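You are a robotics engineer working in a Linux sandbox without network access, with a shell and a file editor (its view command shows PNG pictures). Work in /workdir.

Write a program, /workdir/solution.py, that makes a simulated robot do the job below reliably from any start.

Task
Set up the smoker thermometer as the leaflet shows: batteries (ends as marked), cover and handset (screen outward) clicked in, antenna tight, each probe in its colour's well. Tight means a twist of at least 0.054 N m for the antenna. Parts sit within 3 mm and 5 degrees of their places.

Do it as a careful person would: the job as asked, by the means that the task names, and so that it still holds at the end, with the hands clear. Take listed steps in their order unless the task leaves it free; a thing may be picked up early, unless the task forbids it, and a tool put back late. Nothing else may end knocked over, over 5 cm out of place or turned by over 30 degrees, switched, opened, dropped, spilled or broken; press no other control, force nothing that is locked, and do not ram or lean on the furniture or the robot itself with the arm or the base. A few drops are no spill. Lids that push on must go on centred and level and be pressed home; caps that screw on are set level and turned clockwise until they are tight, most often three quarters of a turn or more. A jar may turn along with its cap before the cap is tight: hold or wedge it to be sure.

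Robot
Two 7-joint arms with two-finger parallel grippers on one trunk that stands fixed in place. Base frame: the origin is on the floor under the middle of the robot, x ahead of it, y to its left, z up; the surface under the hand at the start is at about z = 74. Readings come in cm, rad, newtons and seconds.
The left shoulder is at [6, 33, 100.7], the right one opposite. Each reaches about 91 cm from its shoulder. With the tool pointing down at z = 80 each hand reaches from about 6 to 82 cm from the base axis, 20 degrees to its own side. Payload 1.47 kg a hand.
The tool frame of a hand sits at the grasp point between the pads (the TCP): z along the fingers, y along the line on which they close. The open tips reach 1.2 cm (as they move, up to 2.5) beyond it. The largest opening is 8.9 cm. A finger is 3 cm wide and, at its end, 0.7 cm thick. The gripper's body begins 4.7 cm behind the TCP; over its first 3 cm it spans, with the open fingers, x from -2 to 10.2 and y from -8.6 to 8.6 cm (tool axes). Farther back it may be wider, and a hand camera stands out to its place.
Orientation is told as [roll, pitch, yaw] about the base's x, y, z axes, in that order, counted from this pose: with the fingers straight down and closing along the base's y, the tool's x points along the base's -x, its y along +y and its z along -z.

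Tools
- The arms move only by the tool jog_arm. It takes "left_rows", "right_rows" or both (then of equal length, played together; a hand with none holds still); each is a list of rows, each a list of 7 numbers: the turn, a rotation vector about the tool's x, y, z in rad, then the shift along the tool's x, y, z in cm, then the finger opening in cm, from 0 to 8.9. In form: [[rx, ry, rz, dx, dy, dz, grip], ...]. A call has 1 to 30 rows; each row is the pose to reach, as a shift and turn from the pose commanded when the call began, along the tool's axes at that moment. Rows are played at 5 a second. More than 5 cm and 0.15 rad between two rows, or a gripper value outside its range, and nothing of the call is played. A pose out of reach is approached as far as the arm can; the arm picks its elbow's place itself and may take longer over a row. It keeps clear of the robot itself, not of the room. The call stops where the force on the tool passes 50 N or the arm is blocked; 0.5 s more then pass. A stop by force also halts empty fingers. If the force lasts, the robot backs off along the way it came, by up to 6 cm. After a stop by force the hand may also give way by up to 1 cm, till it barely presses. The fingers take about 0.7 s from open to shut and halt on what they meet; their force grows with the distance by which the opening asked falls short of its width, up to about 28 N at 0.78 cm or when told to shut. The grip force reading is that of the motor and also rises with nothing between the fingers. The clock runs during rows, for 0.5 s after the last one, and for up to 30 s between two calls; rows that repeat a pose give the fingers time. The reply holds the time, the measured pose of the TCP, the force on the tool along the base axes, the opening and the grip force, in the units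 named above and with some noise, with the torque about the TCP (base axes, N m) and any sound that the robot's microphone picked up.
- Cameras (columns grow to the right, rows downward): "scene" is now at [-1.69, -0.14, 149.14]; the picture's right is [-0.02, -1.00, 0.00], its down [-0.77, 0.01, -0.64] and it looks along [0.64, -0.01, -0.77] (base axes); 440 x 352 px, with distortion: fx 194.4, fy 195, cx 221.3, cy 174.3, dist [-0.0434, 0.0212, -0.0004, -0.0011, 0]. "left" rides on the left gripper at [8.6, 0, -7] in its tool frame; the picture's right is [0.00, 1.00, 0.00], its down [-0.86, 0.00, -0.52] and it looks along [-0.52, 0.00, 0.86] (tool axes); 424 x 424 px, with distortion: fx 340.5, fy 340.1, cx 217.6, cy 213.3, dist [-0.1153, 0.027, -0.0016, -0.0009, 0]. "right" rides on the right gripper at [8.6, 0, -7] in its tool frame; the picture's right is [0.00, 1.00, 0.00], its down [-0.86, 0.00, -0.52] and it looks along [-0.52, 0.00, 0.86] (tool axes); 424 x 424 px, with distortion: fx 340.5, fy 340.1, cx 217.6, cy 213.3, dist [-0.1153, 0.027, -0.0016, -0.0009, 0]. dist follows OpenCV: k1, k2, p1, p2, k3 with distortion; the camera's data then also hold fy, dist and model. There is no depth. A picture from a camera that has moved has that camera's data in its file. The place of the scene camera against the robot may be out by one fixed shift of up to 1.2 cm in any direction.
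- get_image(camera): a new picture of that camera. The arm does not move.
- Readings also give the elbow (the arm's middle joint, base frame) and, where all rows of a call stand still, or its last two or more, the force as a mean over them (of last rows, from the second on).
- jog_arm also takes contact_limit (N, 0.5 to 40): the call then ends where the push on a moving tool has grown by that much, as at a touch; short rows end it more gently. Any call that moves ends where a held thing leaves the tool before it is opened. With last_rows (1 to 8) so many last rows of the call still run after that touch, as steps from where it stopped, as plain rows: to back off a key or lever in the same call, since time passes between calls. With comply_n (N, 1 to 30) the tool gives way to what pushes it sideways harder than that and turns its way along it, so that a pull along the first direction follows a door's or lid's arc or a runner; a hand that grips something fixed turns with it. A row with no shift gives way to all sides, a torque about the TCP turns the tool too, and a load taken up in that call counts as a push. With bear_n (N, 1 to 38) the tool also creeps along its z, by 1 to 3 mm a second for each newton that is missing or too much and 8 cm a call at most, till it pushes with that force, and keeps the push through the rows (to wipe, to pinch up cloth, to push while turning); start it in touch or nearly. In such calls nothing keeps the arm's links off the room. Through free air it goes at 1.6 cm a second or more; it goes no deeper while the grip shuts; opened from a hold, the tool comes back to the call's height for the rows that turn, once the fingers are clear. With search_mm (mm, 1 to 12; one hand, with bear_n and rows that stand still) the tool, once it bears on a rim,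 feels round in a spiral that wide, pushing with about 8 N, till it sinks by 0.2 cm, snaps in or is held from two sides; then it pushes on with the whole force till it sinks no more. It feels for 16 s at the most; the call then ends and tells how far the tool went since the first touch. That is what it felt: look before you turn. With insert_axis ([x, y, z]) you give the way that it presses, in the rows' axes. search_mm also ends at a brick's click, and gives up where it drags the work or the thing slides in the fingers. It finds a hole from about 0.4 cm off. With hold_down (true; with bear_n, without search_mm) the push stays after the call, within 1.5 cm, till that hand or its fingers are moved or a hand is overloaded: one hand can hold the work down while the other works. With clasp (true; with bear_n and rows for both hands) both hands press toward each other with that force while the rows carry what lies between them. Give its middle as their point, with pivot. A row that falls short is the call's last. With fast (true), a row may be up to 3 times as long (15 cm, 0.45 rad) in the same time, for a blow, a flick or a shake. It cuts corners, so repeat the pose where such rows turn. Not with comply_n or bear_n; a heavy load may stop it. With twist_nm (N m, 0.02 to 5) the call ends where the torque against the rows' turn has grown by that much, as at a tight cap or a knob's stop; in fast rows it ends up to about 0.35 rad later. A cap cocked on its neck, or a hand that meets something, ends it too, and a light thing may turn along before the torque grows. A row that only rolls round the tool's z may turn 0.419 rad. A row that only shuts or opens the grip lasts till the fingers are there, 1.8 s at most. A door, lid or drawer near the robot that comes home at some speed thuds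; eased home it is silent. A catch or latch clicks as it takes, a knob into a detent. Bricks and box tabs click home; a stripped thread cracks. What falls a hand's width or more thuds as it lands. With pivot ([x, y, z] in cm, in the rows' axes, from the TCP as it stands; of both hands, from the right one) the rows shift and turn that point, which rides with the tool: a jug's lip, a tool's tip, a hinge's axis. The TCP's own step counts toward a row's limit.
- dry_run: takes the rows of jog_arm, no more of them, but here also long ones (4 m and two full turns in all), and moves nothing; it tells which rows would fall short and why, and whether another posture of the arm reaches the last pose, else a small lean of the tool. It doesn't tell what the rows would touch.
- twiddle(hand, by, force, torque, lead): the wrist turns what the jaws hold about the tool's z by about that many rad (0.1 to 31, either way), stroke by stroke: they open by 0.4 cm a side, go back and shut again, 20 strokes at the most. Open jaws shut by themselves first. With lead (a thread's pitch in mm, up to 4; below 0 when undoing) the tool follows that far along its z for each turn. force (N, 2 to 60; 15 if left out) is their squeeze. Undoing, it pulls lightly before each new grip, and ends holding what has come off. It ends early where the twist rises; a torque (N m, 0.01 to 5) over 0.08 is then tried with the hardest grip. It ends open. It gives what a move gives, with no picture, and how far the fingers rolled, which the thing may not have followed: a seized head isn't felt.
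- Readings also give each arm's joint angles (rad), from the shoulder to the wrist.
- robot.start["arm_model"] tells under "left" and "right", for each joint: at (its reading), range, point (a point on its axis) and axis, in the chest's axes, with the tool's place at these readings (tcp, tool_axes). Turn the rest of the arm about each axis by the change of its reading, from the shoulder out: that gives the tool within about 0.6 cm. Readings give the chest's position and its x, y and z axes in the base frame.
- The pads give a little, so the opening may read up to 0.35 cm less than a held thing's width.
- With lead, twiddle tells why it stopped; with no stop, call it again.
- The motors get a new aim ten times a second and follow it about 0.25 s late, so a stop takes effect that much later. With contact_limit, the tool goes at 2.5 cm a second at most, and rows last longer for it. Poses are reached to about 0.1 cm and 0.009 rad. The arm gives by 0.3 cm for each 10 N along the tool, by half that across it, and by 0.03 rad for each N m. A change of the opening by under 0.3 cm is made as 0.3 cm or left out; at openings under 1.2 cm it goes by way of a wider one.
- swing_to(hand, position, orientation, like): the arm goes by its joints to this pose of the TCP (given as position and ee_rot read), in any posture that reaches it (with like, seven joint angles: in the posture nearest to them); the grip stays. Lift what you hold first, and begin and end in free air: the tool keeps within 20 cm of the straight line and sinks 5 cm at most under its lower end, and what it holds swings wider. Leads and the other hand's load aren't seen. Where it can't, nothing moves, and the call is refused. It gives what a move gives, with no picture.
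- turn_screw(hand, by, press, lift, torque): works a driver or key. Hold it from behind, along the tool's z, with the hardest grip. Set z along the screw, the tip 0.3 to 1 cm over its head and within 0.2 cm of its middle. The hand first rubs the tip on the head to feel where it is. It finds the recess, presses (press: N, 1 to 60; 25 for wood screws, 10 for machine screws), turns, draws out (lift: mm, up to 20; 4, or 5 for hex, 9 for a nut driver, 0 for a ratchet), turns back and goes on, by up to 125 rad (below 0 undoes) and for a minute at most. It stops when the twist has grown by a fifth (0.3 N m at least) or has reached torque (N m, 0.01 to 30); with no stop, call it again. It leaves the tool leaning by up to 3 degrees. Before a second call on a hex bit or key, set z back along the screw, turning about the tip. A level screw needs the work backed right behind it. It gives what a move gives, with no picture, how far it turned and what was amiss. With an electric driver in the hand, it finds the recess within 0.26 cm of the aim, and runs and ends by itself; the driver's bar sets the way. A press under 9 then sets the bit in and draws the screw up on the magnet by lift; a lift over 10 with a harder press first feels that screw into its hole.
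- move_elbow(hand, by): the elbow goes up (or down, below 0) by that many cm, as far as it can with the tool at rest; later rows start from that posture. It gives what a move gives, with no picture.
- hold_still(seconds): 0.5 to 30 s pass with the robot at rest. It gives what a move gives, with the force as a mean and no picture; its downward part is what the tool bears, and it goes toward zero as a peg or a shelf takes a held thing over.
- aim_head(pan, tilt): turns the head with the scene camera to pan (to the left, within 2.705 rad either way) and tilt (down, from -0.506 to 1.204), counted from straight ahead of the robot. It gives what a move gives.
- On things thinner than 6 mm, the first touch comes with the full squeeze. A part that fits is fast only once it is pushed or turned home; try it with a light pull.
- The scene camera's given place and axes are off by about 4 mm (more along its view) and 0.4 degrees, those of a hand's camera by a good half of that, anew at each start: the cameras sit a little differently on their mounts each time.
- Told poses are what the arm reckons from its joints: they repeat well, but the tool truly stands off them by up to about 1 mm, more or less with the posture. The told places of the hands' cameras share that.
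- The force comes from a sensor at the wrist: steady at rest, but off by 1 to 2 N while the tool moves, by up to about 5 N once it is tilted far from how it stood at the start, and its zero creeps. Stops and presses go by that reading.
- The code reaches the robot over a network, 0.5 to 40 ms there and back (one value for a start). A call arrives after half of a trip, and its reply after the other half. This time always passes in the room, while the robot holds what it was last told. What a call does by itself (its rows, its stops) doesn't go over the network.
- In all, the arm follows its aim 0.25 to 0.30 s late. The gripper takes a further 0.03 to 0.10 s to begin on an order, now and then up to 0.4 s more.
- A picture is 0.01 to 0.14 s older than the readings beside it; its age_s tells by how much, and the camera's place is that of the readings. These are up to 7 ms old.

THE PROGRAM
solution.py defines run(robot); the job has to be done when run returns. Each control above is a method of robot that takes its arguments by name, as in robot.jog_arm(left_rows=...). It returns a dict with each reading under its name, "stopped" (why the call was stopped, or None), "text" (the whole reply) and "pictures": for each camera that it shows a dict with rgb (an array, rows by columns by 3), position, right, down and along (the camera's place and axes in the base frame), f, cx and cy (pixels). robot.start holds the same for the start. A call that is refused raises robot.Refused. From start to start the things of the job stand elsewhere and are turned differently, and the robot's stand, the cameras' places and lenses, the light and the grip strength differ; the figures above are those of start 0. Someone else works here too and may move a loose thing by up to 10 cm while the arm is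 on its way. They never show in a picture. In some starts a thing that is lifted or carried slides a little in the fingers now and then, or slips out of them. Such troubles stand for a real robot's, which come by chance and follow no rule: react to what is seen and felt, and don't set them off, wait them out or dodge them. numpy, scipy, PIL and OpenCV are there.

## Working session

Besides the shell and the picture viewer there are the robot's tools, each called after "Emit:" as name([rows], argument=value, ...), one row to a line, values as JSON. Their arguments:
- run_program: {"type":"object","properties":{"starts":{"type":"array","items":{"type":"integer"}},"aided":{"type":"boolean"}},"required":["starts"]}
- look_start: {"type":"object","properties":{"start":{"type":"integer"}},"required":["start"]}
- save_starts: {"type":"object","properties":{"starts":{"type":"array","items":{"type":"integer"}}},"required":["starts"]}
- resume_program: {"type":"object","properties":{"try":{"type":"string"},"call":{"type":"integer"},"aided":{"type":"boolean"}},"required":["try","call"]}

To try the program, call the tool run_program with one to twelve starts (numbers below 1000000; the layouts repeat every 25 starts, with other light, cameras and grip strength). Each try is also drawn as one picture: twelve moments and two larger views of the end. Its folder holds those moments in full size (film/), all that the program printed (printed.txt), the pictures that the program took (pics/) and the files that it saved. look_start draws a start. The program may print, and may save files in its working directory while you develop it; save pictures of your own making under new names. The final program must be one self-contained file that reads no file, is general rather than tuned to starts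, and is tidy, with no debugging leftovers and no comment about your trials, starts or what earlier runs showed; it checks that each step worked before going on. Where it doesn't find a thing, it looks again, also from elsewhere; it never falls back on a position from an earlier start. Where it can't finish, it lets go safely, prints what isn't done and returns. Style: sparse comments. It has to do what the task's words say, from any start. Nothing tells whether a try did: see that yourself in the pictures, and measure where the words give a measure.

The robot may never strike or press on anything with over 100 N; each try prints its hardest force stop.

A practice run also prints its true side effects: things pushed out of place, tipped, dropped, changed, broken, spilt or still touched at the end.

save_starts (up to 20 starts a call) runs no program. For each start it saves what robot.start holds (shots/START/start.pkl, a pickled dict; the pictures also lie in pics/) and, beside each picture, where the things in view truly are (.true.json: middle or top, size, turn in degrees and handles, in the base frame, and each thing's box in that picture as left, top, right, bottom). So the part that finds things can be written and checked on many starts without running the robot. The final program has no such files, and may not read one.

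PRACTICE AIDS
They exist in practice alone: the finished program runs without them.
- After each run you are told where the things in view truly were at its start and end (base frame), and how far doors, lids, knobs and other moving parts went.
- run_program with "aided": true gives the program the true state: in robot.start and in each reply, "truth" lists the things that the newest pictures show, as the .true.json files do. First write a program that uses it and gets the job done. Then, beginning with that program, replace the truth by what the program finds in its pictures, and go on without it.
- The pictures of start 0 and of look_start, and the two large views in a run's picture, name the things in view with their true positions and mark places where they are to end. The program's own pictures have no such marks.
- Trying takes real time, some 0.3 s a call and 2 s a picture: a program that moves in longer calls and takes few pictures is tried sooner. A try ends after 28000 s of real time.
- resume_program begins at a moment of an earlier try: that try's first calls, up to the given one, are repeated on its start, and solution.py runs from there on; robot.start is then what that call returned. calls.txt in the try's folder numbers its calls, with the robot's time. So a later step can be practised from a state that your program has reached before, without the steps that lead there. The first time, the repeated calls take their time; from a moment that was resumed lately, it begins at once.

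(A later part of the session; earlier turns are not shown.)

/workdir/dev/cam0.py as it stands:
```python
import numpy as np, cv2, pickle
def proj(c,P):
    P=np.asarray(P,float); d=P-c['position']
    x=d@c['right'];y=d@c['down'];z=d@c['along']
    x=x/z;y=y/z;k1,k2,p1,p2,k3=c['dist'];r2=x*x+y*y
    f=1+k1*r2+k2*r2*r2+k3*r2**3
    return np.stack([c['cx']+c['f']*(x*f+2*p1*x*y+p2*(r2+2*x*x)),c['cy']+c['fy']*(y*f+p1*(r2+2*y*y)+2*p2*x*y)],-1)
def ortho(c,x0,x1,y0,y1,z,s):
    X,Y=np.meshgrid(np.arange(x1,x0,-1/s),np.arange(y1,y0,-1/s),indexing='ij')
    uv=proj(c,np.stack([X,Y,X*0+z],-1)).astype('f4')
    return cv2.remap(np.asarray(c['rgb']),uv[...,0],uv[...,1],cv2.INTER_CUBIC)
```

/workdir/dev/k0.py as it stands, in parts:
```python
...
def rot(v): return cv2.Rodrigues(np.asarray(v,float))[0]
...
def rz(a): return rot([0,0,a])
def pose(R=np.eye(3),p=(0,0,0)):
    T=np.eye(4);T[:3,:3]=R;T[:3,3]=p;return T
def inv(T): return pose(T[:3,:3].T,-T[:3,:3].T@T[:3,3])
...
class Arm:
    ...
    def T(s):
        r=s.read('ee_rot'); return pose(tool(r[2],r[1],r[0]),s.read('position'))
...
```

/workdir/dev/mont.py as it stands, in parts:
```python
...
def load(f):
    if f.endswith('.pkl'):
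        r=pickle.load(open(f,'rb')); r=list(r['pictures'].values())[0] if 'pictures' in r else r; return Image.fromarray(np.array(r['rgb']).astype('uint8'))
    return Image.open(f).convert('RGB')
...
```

View /workdir/v/a.png

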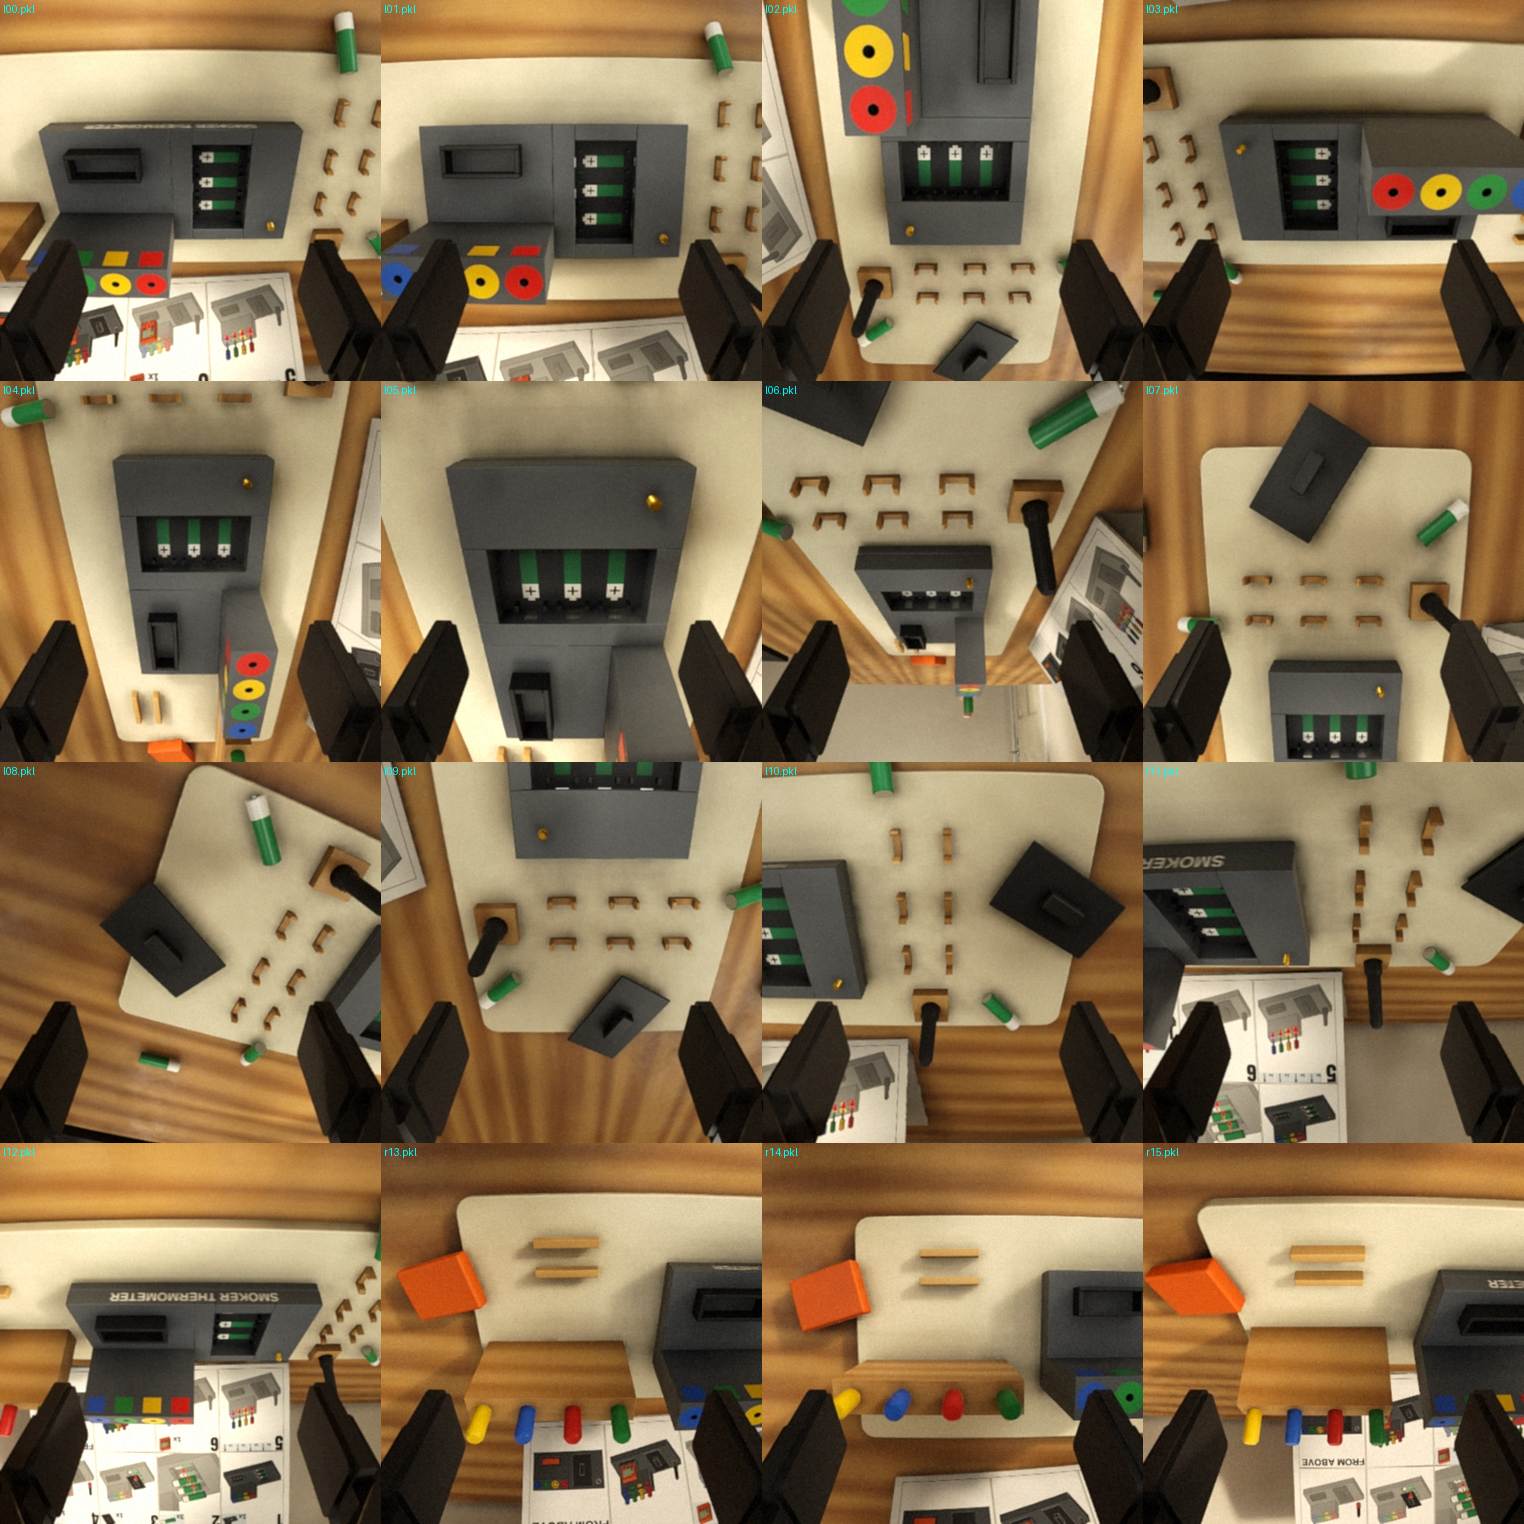

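View /workdir/v/b.png

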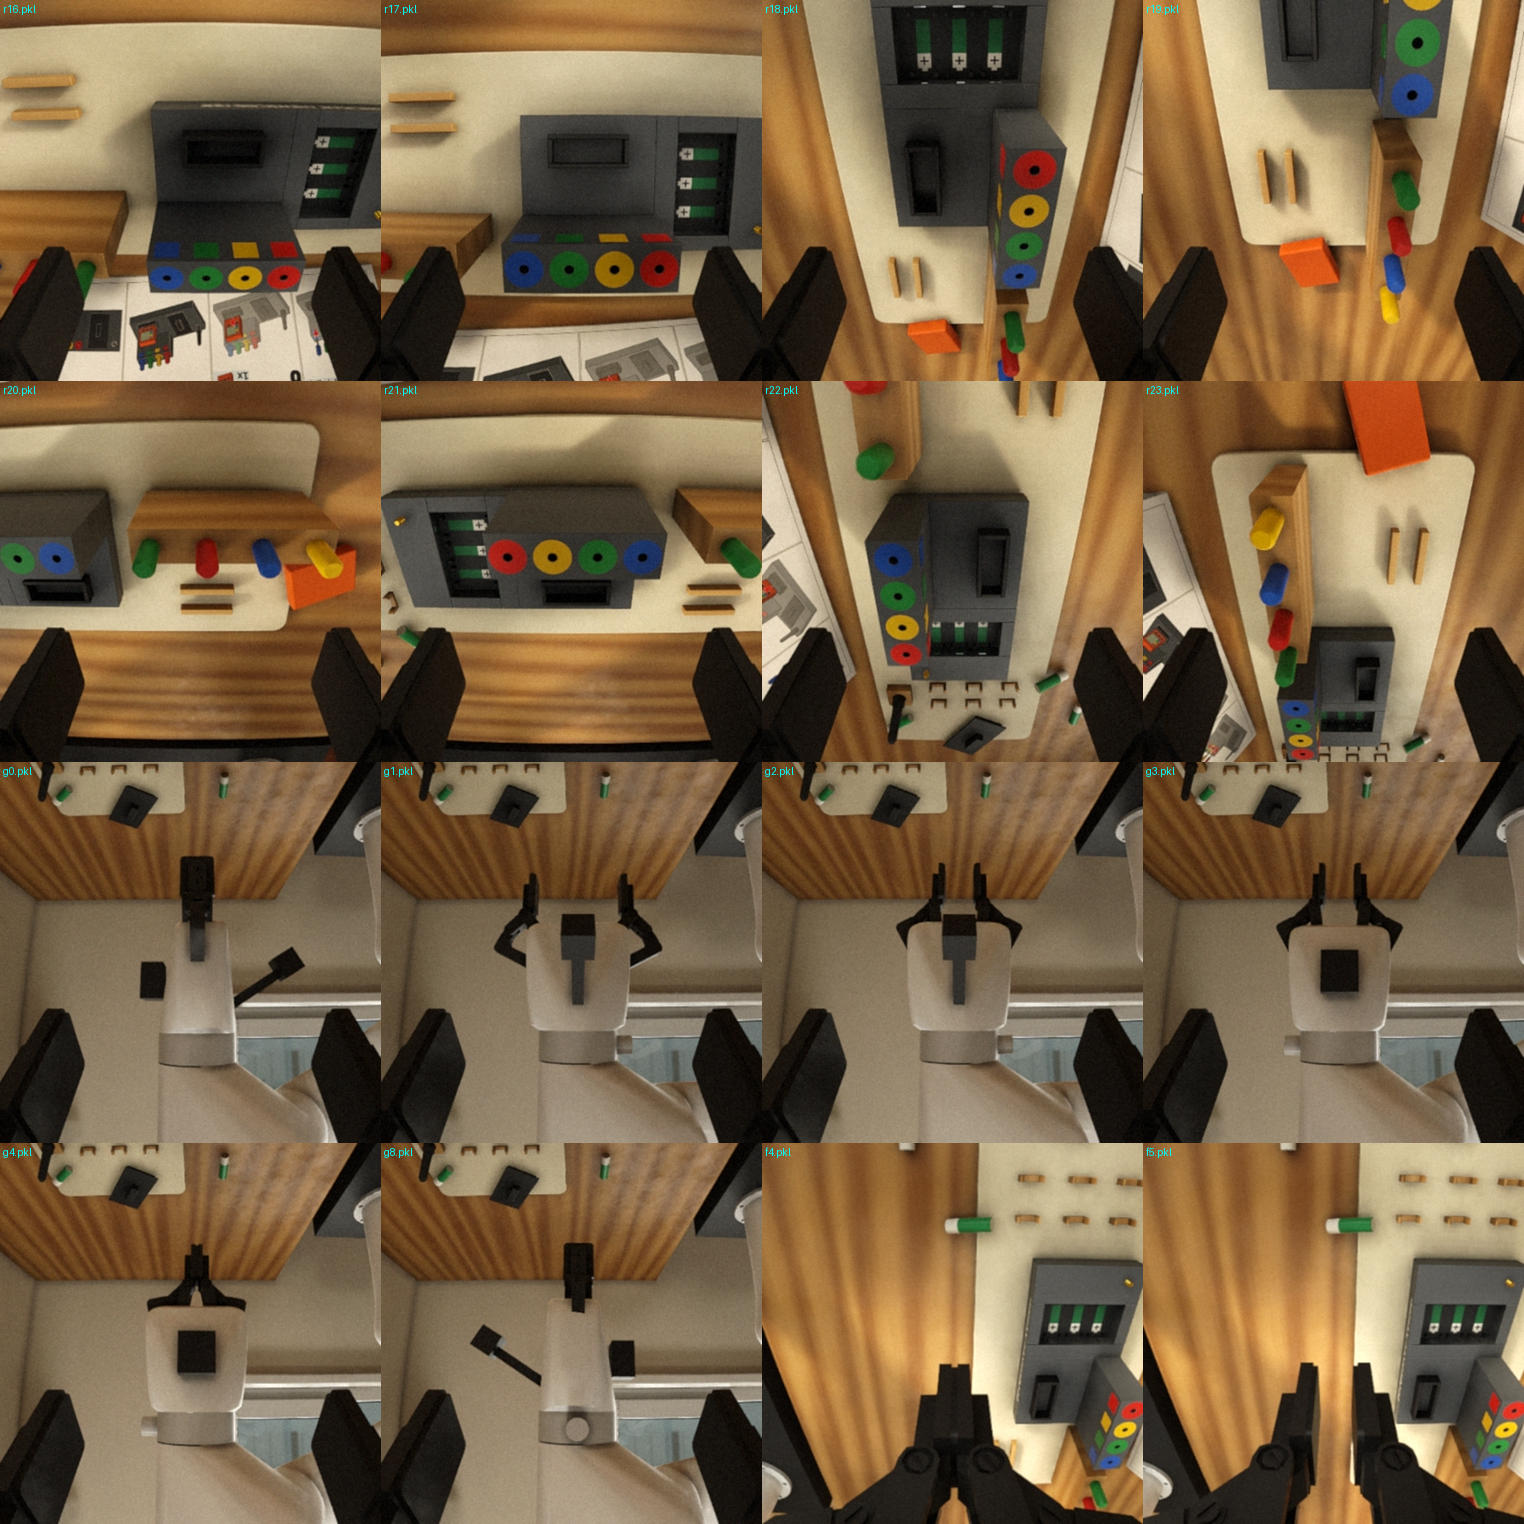

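```bash
cd /workdir; cat >> dev/cam0.py <<'E'
def plane(c,O,U,V,u0,u1,v0,v1,s,grid=1,gamma=0.6,lab=2):
    "picture of the plane O+uU+vV; u to the right, v upward"
    Vv,Uu=np.meshgrid(v1-(np.arange(int((v1-v0)*s))+.5)/s,u0+(np.arange(int((u1-u0)*s))+.5)/s,indexing='ij')
    P=np.asarray(O,float)+Uu[...,None]*np.asarray(U,float)+Vv[...,None]*np.asarray(V,float)
    uv=proj(c,P).astype('f4')
    m=cv2.remap(np.asarray(c['rgb']),uv[...,0],uv[...,1],cv2.INTER_CUBIC)
    m=(255*(m/255.)**gamma).astype('u1'); o=m.copy()
    if grid:
        for u in np.arange(np.ceil(u0),u1,grid):
            x=int((u-u0)*s); cv2.line(o,(x,0),(x,9999),(0,255,255) if u else (255,0,255),1)
        for v in np.arange(np.ceil(v0),v1,grid):
            y=int((v1-v)*s); cv2.line(o,(0,y),(9999,y),(0,255,255) if v else (255,0,255),1)
        m=cv2.addWeighted(m,0.75,o,0.25,0)
        for u in np.arange(np.ceil(u0),u1,grid):
            if u%lab==0: cv2.putText(m,'%d'%u,(int((u-u0)*s)+1,11),0,0.4,(0,0,255),1)
        for v in np.arange(np.ceil(v0),v1,grid):
            if v%lab==0: cv2.putText(m,'%d'%v,(1,int((v1-v)*s)-1),0,0.4,(0,0,255),1)
    return m
def ld(f): return pickle.load(open(f,'rb'))
def save(ims,cols,f='/workdir/v/a.png'):
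    h=max(m.shape[0] for m in ims);w=max(m.shape[1] for m in ims)
    W=np.zeros((h*((len(ims)+cols-1)//cols),w*cols,3),'u1')
    for i,m in enumerate(ims): W[i//cols*h:i//cols*h+m.shape[0],i%cols*w:i%cols*w+m.shape[1]]=m
    cv2.imwrite(f,W[...,::-1])
E
python3 -c "
import sys; sys.path.insert(0,'dev')
from cam0 import *
ims=[]
for n,ax in [('g0',0),('g8',0),('g7',1),('g6',1),('g5',1),('g4',1)]:
    c=ld(f'runs/006_start0/{n}.pkl');T=c['TL']
    ims.append(plane(c,T[:3,3],T[:3,ax],-T[:3,2],-10,12,-4,20,24))
save(ims,3)
"
```

```text
(no output)
```

View /workdir/v/a.png

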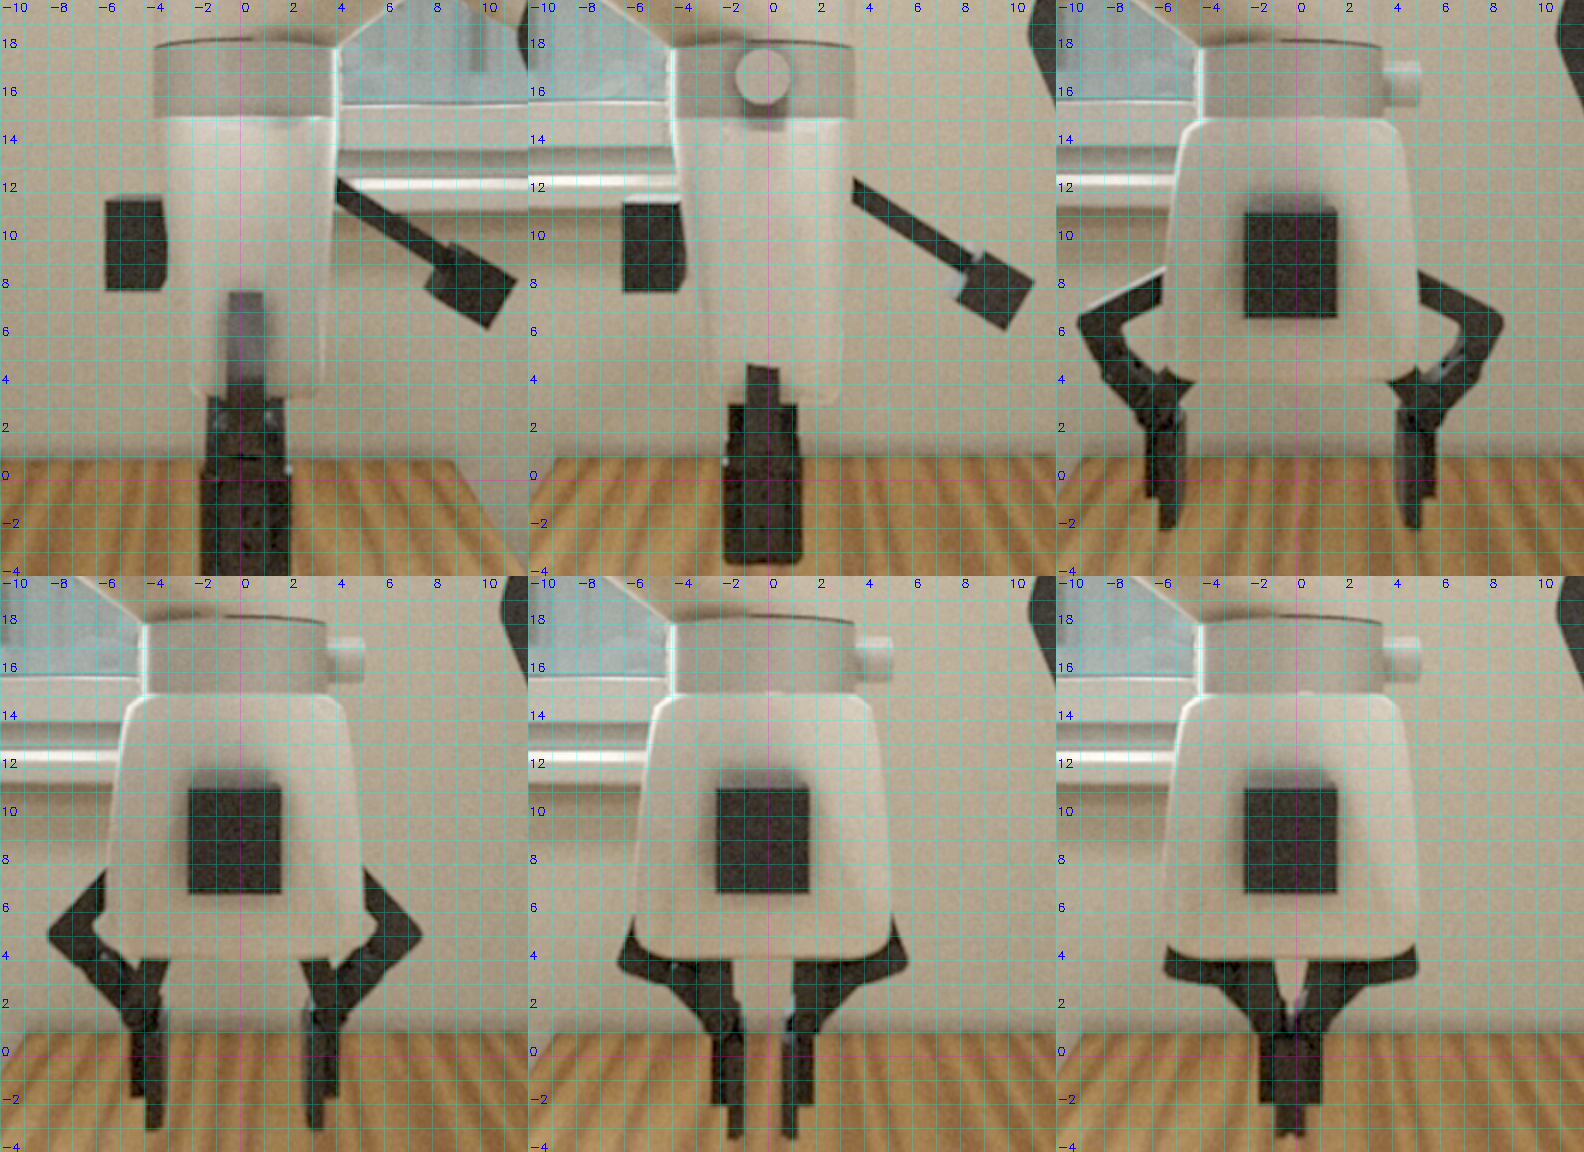

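```bash
cd /workdir; python3 -c "
import sys; sys.path.insert(0,'dev')
from cam0 import *
D=np.array([59.2,-0.5,75.2])
f=lambda n: ld(f'runs/006_start0/{n}.pkl')
ims=[plane(f('l01'),D+[0,0,2.5],[0,-1,0],[1,0,0],-13,13,-7,7,30,gamma=.5),
plane(f('l12'),D+[-6,0,0],[0,-1,0],[0,0,1],-13,13,-2,12,30,gamma=.5),
plane(f('r17'),D+[0,0,10.5],[0,-1,0],[1,0,0],-13,13,-7,7,30,gamma=.5),
plane(f('l12'),D+[2.8,0,0],[0,-1,0],[0,0,1],-13,13,-2,12,30,gamma=.5),
plane(f('l05'),D+[0,0,0.6],[0,-1,0],[1,0,0],-13,13,-7,7,30,gamma=.4),
plane(f('l02'),D+[0,0,0.6],[0,-1,0],[1,0,0],-13,13,-7,7,30,gamma=.4),
]
save(ims,2)
"
```

```text
(no output)
```

View /workdir/v/a.png

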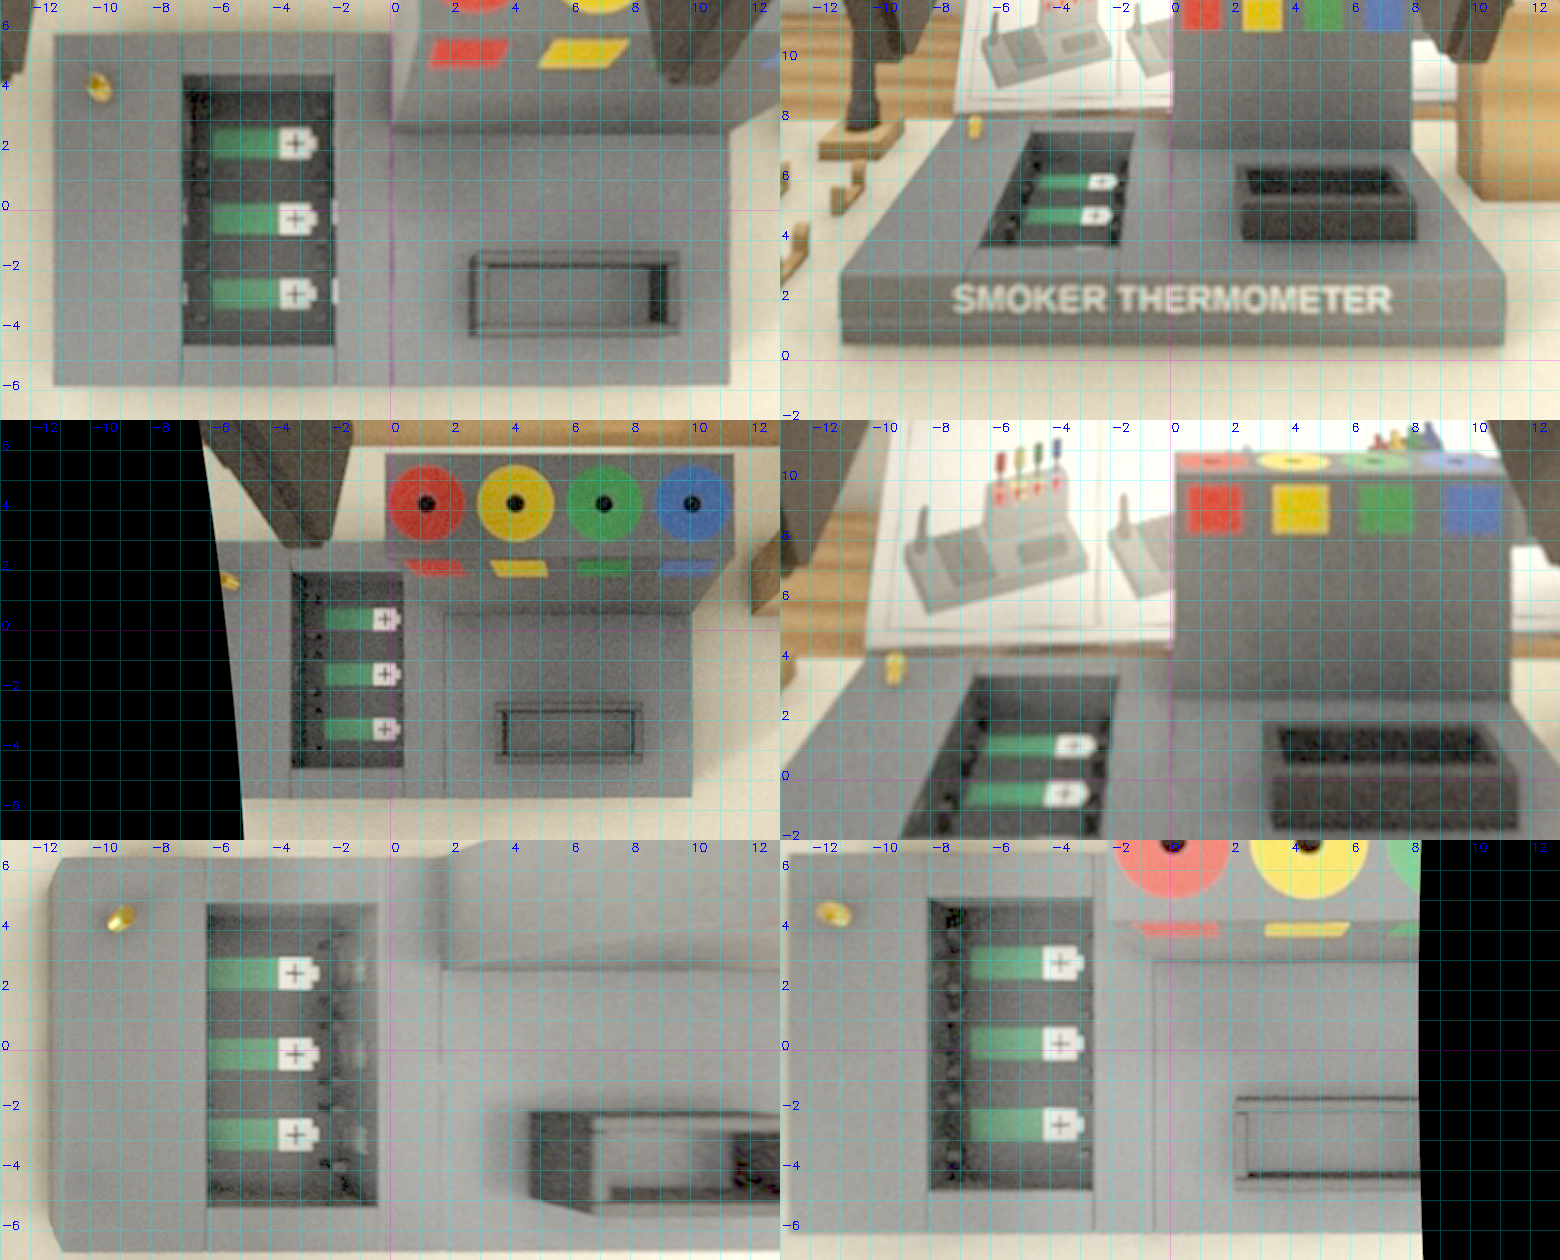

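```bash
cd /workdir; cat > dev/geo.py <<'E'
import sys; sys.path.insert(0,'/workdir/dev')
from cam0 import *
from k0 import *
from scipy.optimize import least_squares
def seg(a,b,out,c,n=None,tag=''):
    a=np.array(a,float);b=np.array(b,float)
    u=(np.arange(n)+.5)/n*0.86+0.07
    t=(b-a)/np.linalg.norm(b-a)
    return np.hstack([a+u[:,None]*(b-a),np.tile(np.r_[t,out,c],(n,1))]),[tag]*n
def circ(cn,r,c,n=16,tag=''):
    a=(np.arange(n)+.5)/n*2*np.pi;o=np.c_[np.cos(a),np.sin(a),0*a];t=np.c_[-np.sin(a),np.cos(a),0*a]
    return np.hstack([np.array(cn)+r*o,t,o,np.tile(c,(n,1))]),[tag]*n
def rect(x0,x1,y0,y1,z,c,nx,ny,tag=''):
    return [seg([x0,y0,z],[x1,y0,z],[0,-1,0],c,nx,tag+'y0'),seg([x0,y1,z],[x1,y1,z],[0,1,0],c,nx,tag+'y1'),seg([x0,y0,z],[x0,y1,z],[-1,0,0],c,ny,tag+'x0'),seg([x1,y0,z],[x1,y1,z],[1,0,0],c,ny,tag+'x1')]
def hidden(P,eye,boxes,eps=0.06):
    d=eye-P;L=np.linalg.norm(d,axis=1);d=d/L[:,None];d=np.where(abs(d)<1e-9,1e-9,d);h=np.zeros(len(P),bool)
    for lo,hi in boxes:
        a=(np.array(lo)-P)/d;b=(np.array(hi)-P)/d
        t0=np.minimum(a,b).max(1);t1=np.maximum(a,b).min(1)
        h|=(t1>np.maximum(t0,0)+eps)&(t0<L)
    return h
def finger_boxes(w,m=0.25):
    tip=1.2+np.sqrt(5.5**2-(w/2-.9)**2)-4.204
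    B=[]
    for s in(-1,1):
        for y0,y1,z0,z1 in[(w/2-m,w/2+.7+m,tip-1.3,tip+m),(w/2-m,w/2+1.3+m,tip-4.3,tip-1.2+m),(w/2-m,w/2+5,tip-8,tip-3.6)]:
            B.append(([-1.6-m,min(s*y0,s*y1),z0],[1.6+m,max(s*y0,s*y1),z1]))
    return B
def trace(c,img,E,reach):
    uv=proj(c,E[:,:3]);t=proj(c,E[:,:3]+.01*E[:,3:6])-uv;t/=np.linalg.norm(t,axis=1)[:,None]+1e-12
    n=t[:,::-1]*[1,-1];o=proj(c,E[:,:3]+.01*E[:,6:9])-uv;n*=np.sign((n*o).sum(1))[:,None]
    s=np.arange(-reach-1,reach+1.01,.5)
    pr=0
    for k in(-1.5,0,1.5):
        xy=(uv[:,None]+s[None,:,None]*n[:,None]+k*t[:,None]).astype('f4')
        pr=pr+cv2.remap(img,xy[...,0],xy[...,1],cv2.INTER_CUBIC,borderMode=cv2.BORDER_REPLICATE)/3
    g=(pr[:,2:]-pr[:,:-2]);s=s[1:-1]
    C=E[:,9:12];nc=np.linalg.norm(C,axis=1)
    r=np.where((nc>0)[:,None],(g*(C/(nc[:,None]+1e-9))[:,None]).sum(2),np.linalg.norm(g,axis=2))
    i=np.argmax(r[:,1:-1],1)+1;k=np.arange(len(i));a,b,d=r[k,i-1],r[k,i],r[k,i+1]
    ok=(b>=a)&(b>=d)&(b>2.5)&(uv>4).all(1)&(uv<420).all(1)
    off=s[i]+.25*(a-d)/np.minimum(a-2*b+d,-1e-6)
    return uv+off[:,None]*n,n,b,ok
def corrected(c,m):
    T=c['T'];R=T[:3,:3];d=dict(c);W=rot(R@m[3:])
    d['position']=c['position']+R@m[:3]
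    for k in('right','down','along'): d[k]=W@c[k]
    return d
def bundle(model,g,free,views,Tobj,mounts,fitmount=True,reaches=(6,4,3,2,2),show=None):
    names=list(free);sides=sorted(mounts)
    imgs=[cv2.GaussianBlur(np.asarray(c['rgb']).astype('f4'),(0,0),0.6) for c in views]
    def world(g):
        E,tags,boxes=model(g);T=Tobj(g);W=E.copy()
        W[:,:3]=E[:,:3]@T[:3,:3].T+T[:3,3];W[:,3:6]=E[:,3:6]@T[:3,:3].T;W[:,6:9]=E[:,6:9]@T[:3,:3].T
        return E,W,np.array(tags),boxes,T
    for reach in reaches:
        E,W,tags,boxes,T=world(g);obs=[]
        for c,img in zip(views,imgs):
            cc=corrected(c,mounts[c['side']]);eye=(inv(T)@np.r_[cc['position'],1])[:3]
            vis=((W[:,:3]-cc['position'])@cc['along']>0.65*np.linalg.norm(W[:,:3]-cc['position'],axis=1))
            for dd in(-.12,0,.12): vis&=~hidden(E[:,:3],eye+0,boxes) if dd==0 else True
            A=inv(c['T']);vis&=~hidden(W[:,:3]@A[:3,:3].T+A[:3,3],(A@np.r_[cc['position'],1])[:3],finger_boxes(c['width']))
            if 'cull' in g: vis&=g['cull'](E,tags,eye,g)
            idx=np.where(vis)[0]
            if len(idx)==0: obs.append((idx,np.zeros((0,2)),np.zeros((0,2)),np.zeros(0)));continue
            tg,n,b,ok=trace(cc,img,W[idx],reach);obs.append((idx[ok],tg[ok],n[ok],np.minimum(b[ok]/12,1)))
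        def unpack(x):
            h=dict(g);h.update(zip(names,x));m={s:(x[len(names)+6*i:][:6] if fitmount else mounts[s]) for i,s in enumerate(sides)};return h,m
        def res(x,raw=False):
            h,m=unpack(x);W=world(h)[1]
            R=[((proj(corrected(c,m[c['side']]),W[i,:3])-tg)*n).sum(1)*(1 if raw else w) for c,(i,tg,n,w) in zip(views,obs)]
            return R if raw else np.concatenate(R+[(x[:len(names)]-x0[:len(names)])*0.5])
        x0=np.r_[[g[k] for k in names],np.concatenate([mounts[s] for s in sides]) if fitmount else []]
        r=least_squares(res,x0,loss='soft_l1',f_scale=0.4,max_nfev=8,x_scale='jac');g,mounts=unpack(r.x)
    R=res(r.x,True);print('median res',[round(float(np.median(abs(x))),2) if len(x) else None for x in R])
    print({k:round(float(g[k]),3) for k in names});print({k:np.round(v,4) for k,v in mounts.items()})
    if show:
        E,W,tags,boxes,T=world(g);ims=[]
        for k in show:
            c=views[k];cc=corrected(c,mounts[c['side']]);m=cv2.resize((255*(np.asarray(c['rgb'])/255.)**.6).astype('u1'),None,fx=1.8,fy=1.8,interpolation=cv2.INTER_CUBIC)
            for p,e in zip(proj(cc,W[obs[k][0],:3]),R[k]): cv2.circle(m,tuple(((p+.5)*1.8*4-2).astype(int)),4,(0,255,0) if abs(e)<.7 else (255,0,255),-1,cv2.LINE_AA,2)
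            ims.append(m)
        save(ims,2)
    return g,mounts
E
cat > dev/geo_dock.py <<'E'
from geo import *
g=dict(X=59.2,Y=-.5,Z=75.2,yaw=0,hx=6,hy=11.5,H=2.4,bx=4.6,by0=1.9,by1=7.1,fz=.4,mp=2.7,mw=.55,mg=6.3,mm=4.1,mwh=2.9,tx=2.6,ty=0,TH=10.5,wx=4.3,wy=-1.35,wp=2.93,wr=1.28,hr=.3,sq0=8.3,sq1=9.9,sqw=.95,px0=-4.3,px1=-1.6,py0=-9.1,py1=-2.5,pz=4.0,pw=.35,sx=4.2,sy=9.8,sr=.3,sz=3.1)
W=(1,1,1);K=(-1,-1,-1)
COL=[(1,-.3,-.3),(1,.8,-.3),(-.5,1,0),(-.3,0,1)]
def model(g):
    globals().update({k:v for k,v in g.items() if k!='cull'});L=[]
    L+=rect(-hx,hx,-hy,hy,H,W,10,20,'top');L+=rect(-hx,hx,-hy,hy,0,W,10,20,'foot')
    L+=rect(-bx,bx,by0,by1,H,W,10,6,'bay')
    for i in(-1,0,1):
        x=i*mp
        for s in(-1,1):
            L+=[seg([x+s*mw,mm,fz],[x+s*mw,mg,fz],[s,0,0],K,3),seg([x+s*mw,mm,fz],[x+s*mw,mwh,fz],[s,0,0],K,2)]
        L+=[seg([x-mw,mg,fz],[x+mw,mg,fz],[0,1,0],K,2),seg([x-mw,mm,fz],[x+mw,mm,fz],[0,1,0],K,2)]
    for i in range(4):
        y=wy-i*wp;c=-np.array(COL[i])
        L+=[circ([wx,y,TH],wr,c,16),circ([wx,y,TH],hr,W,8)]
        L+=[seg([tx,y-sqw,sq0],[tx,y+sqw,sq0],[0,0,-1],c,3,'sq'),seg([tx,y-sqw,sq1],[tx,y+sqw,sq1],[0,0,1],c,3,'sq'),seg([tx,y-sqw,sq0],[tx,y-sqw,sq1],[0,-1,0],c,3,'sq'),seg([tx,y+sqw,sq0],[tx,y+sqw,sq1],[0,1,0],c,3,'sq')]
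    L+=rect(tx,hx,-hy,ty,TH,(0,0,0),3,10,'tw')
    L+=rect(px0,px1,py0,py1,pz,(0,0,0),3,8,'po')+rect(px0+pw,px1-pw,py0+pw,py1-pw,pz,(0,0,0),3,8,'pi')+rect(px0,px1,py0,py1,H,W,3,8,'pf')
    L+=[circ([sx,sy,sz],sr,(-1,-.7,0),12,'st'),circ([sx,sy,H],sr,(-1,-.7,0),12,'sf')]
    boxes=[([-hx,-hy,0],[hx,by0,H]),([-hx,by1,0],[hx,hy,H]),([-hx,by0,0],[-bx,by1,H]),([bx,by0,0],[hx,by1,H]),([tx,-hy,0],[hx,ty,TH]),([px0,py0,0],[px1,py1,pz])]
    return np.vstack([l[0] for l in L]),sum([l[1] for l in L],[]),boxes
def cull(E,tags,eye,g):
    d=eye-E[:,:3];d/=np.linalg.norm(d,axis=1)[:,None];f=(d*E[:,6:9]).sum(1);ok=np.ones(len(E),bool)
    st=lambda p:np.char.startswith(tags,p)
    ok&=~st('top')|(f<-.03);ok&=~st('foot')|(f>.1);ok&=~st('sq')|(d[:,0]<-.3);ok&=~st('pf')|(f>.15);ok&=~st('st')|(f<-.1);ok&=~st('sf')|(f>.1)
    ok&=~(st('top')&(E[:,0]>2.5)&(E[:,1]<0))
    return ok
g['cull']=cull
views=[ld(f'../runs/006_start0/{n}.pkl') for n in 'l00 l01 l02 l03 l04 l05 l06 l07 l09 l11 l12 r16 r17 r18 r21 r22 r23 r14'.split()]
To=lambda g:pose(rz(g['yaw']),[g['X'],g['Y'],g['Z']])
m={'left':np.zeros(6),'right':np.zeros(6)}
g,m=bundle(model,g,['X','Y','Z','yaw'],views,To,m,reaches=(8,6,4))
g,m=bundle(model,g,[k for k in g if k not in('cull','TH')],views,To,m,reaches=(4,3,2,2,2),show=[1,5,13,10])
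pickle.dump(m,open('mount0.pkl','wb'))
E
cd dev; time python3 geo_dock.py
```

```text
median res [0.81, 1.03, 0.72, 2.09, 1.06, 0.84, 1.42, 0.47, 1.29, 0.5, 1.15, 0.71, 1.09, 1.26, 1.21, 0.69, 0.79, 0.93]
{'X': 59.179, 'Y': -0.446, 'Z': 75.521, 'yaw': -0.004}
{'left': array([ 0.2924,  0.2313, -0.8701,  0.0012,  0.0043,  0.0029]), 'right': array([-0.2196,  0.1529, -0.0708,  0.0113,  0.0018,  0.0063])}
median res [0.48, 0.44, 0.34, 0.39, 0.24, 0.25, 1.07, 0.71, 0.45, 0.97, 0.38, 0.55, 1.35, 0.49, 0.26, 0.59, 0.38, 1.04]
{'X': 59.199, 'Y': -0.434, 'Z': 75.313, 'yaw': -0.004, 'hx': 6.002, 'hy': 11.525, 'H': 2.717, 'bx': 4.628, 'by0': 1.919, 'by1': 7.164, 'fz': 1.154, 'mp': 2.715, 'mw': 0.53, 'mg': 6.313, 'mm': 3.917, 'mwh': 4.022, 'tx': 2.57, 'ty': -0.075, 'wx': 4.317, 'wy': -1.441, 'wp': 2.912, 'wr': 1.257, 'hr': 0.278, 'sq0': 8.475, 'sq1': 10.148, 'sqw': 0.928, 'px0': -4.391, 'px1': -1.681, 'py0': -9.093, 'py1': -2.594, 'pz': 4.302, 'pw': 0.369, 'sx': 4.006, 'sy': 9.837, 'sr': 0.212, 'sz': 3.687}
{'left': array([ 0.4143,  0.1794, -0.8105, -0.0018, -0.0011,  0.004 ]), 'right': array([-0.0972,  0.0302,  0.1688,  0.0034, -0.0044,  0.0079])}
real	0m7.075s
user	0m9.760s
sys	0m0.236s
```

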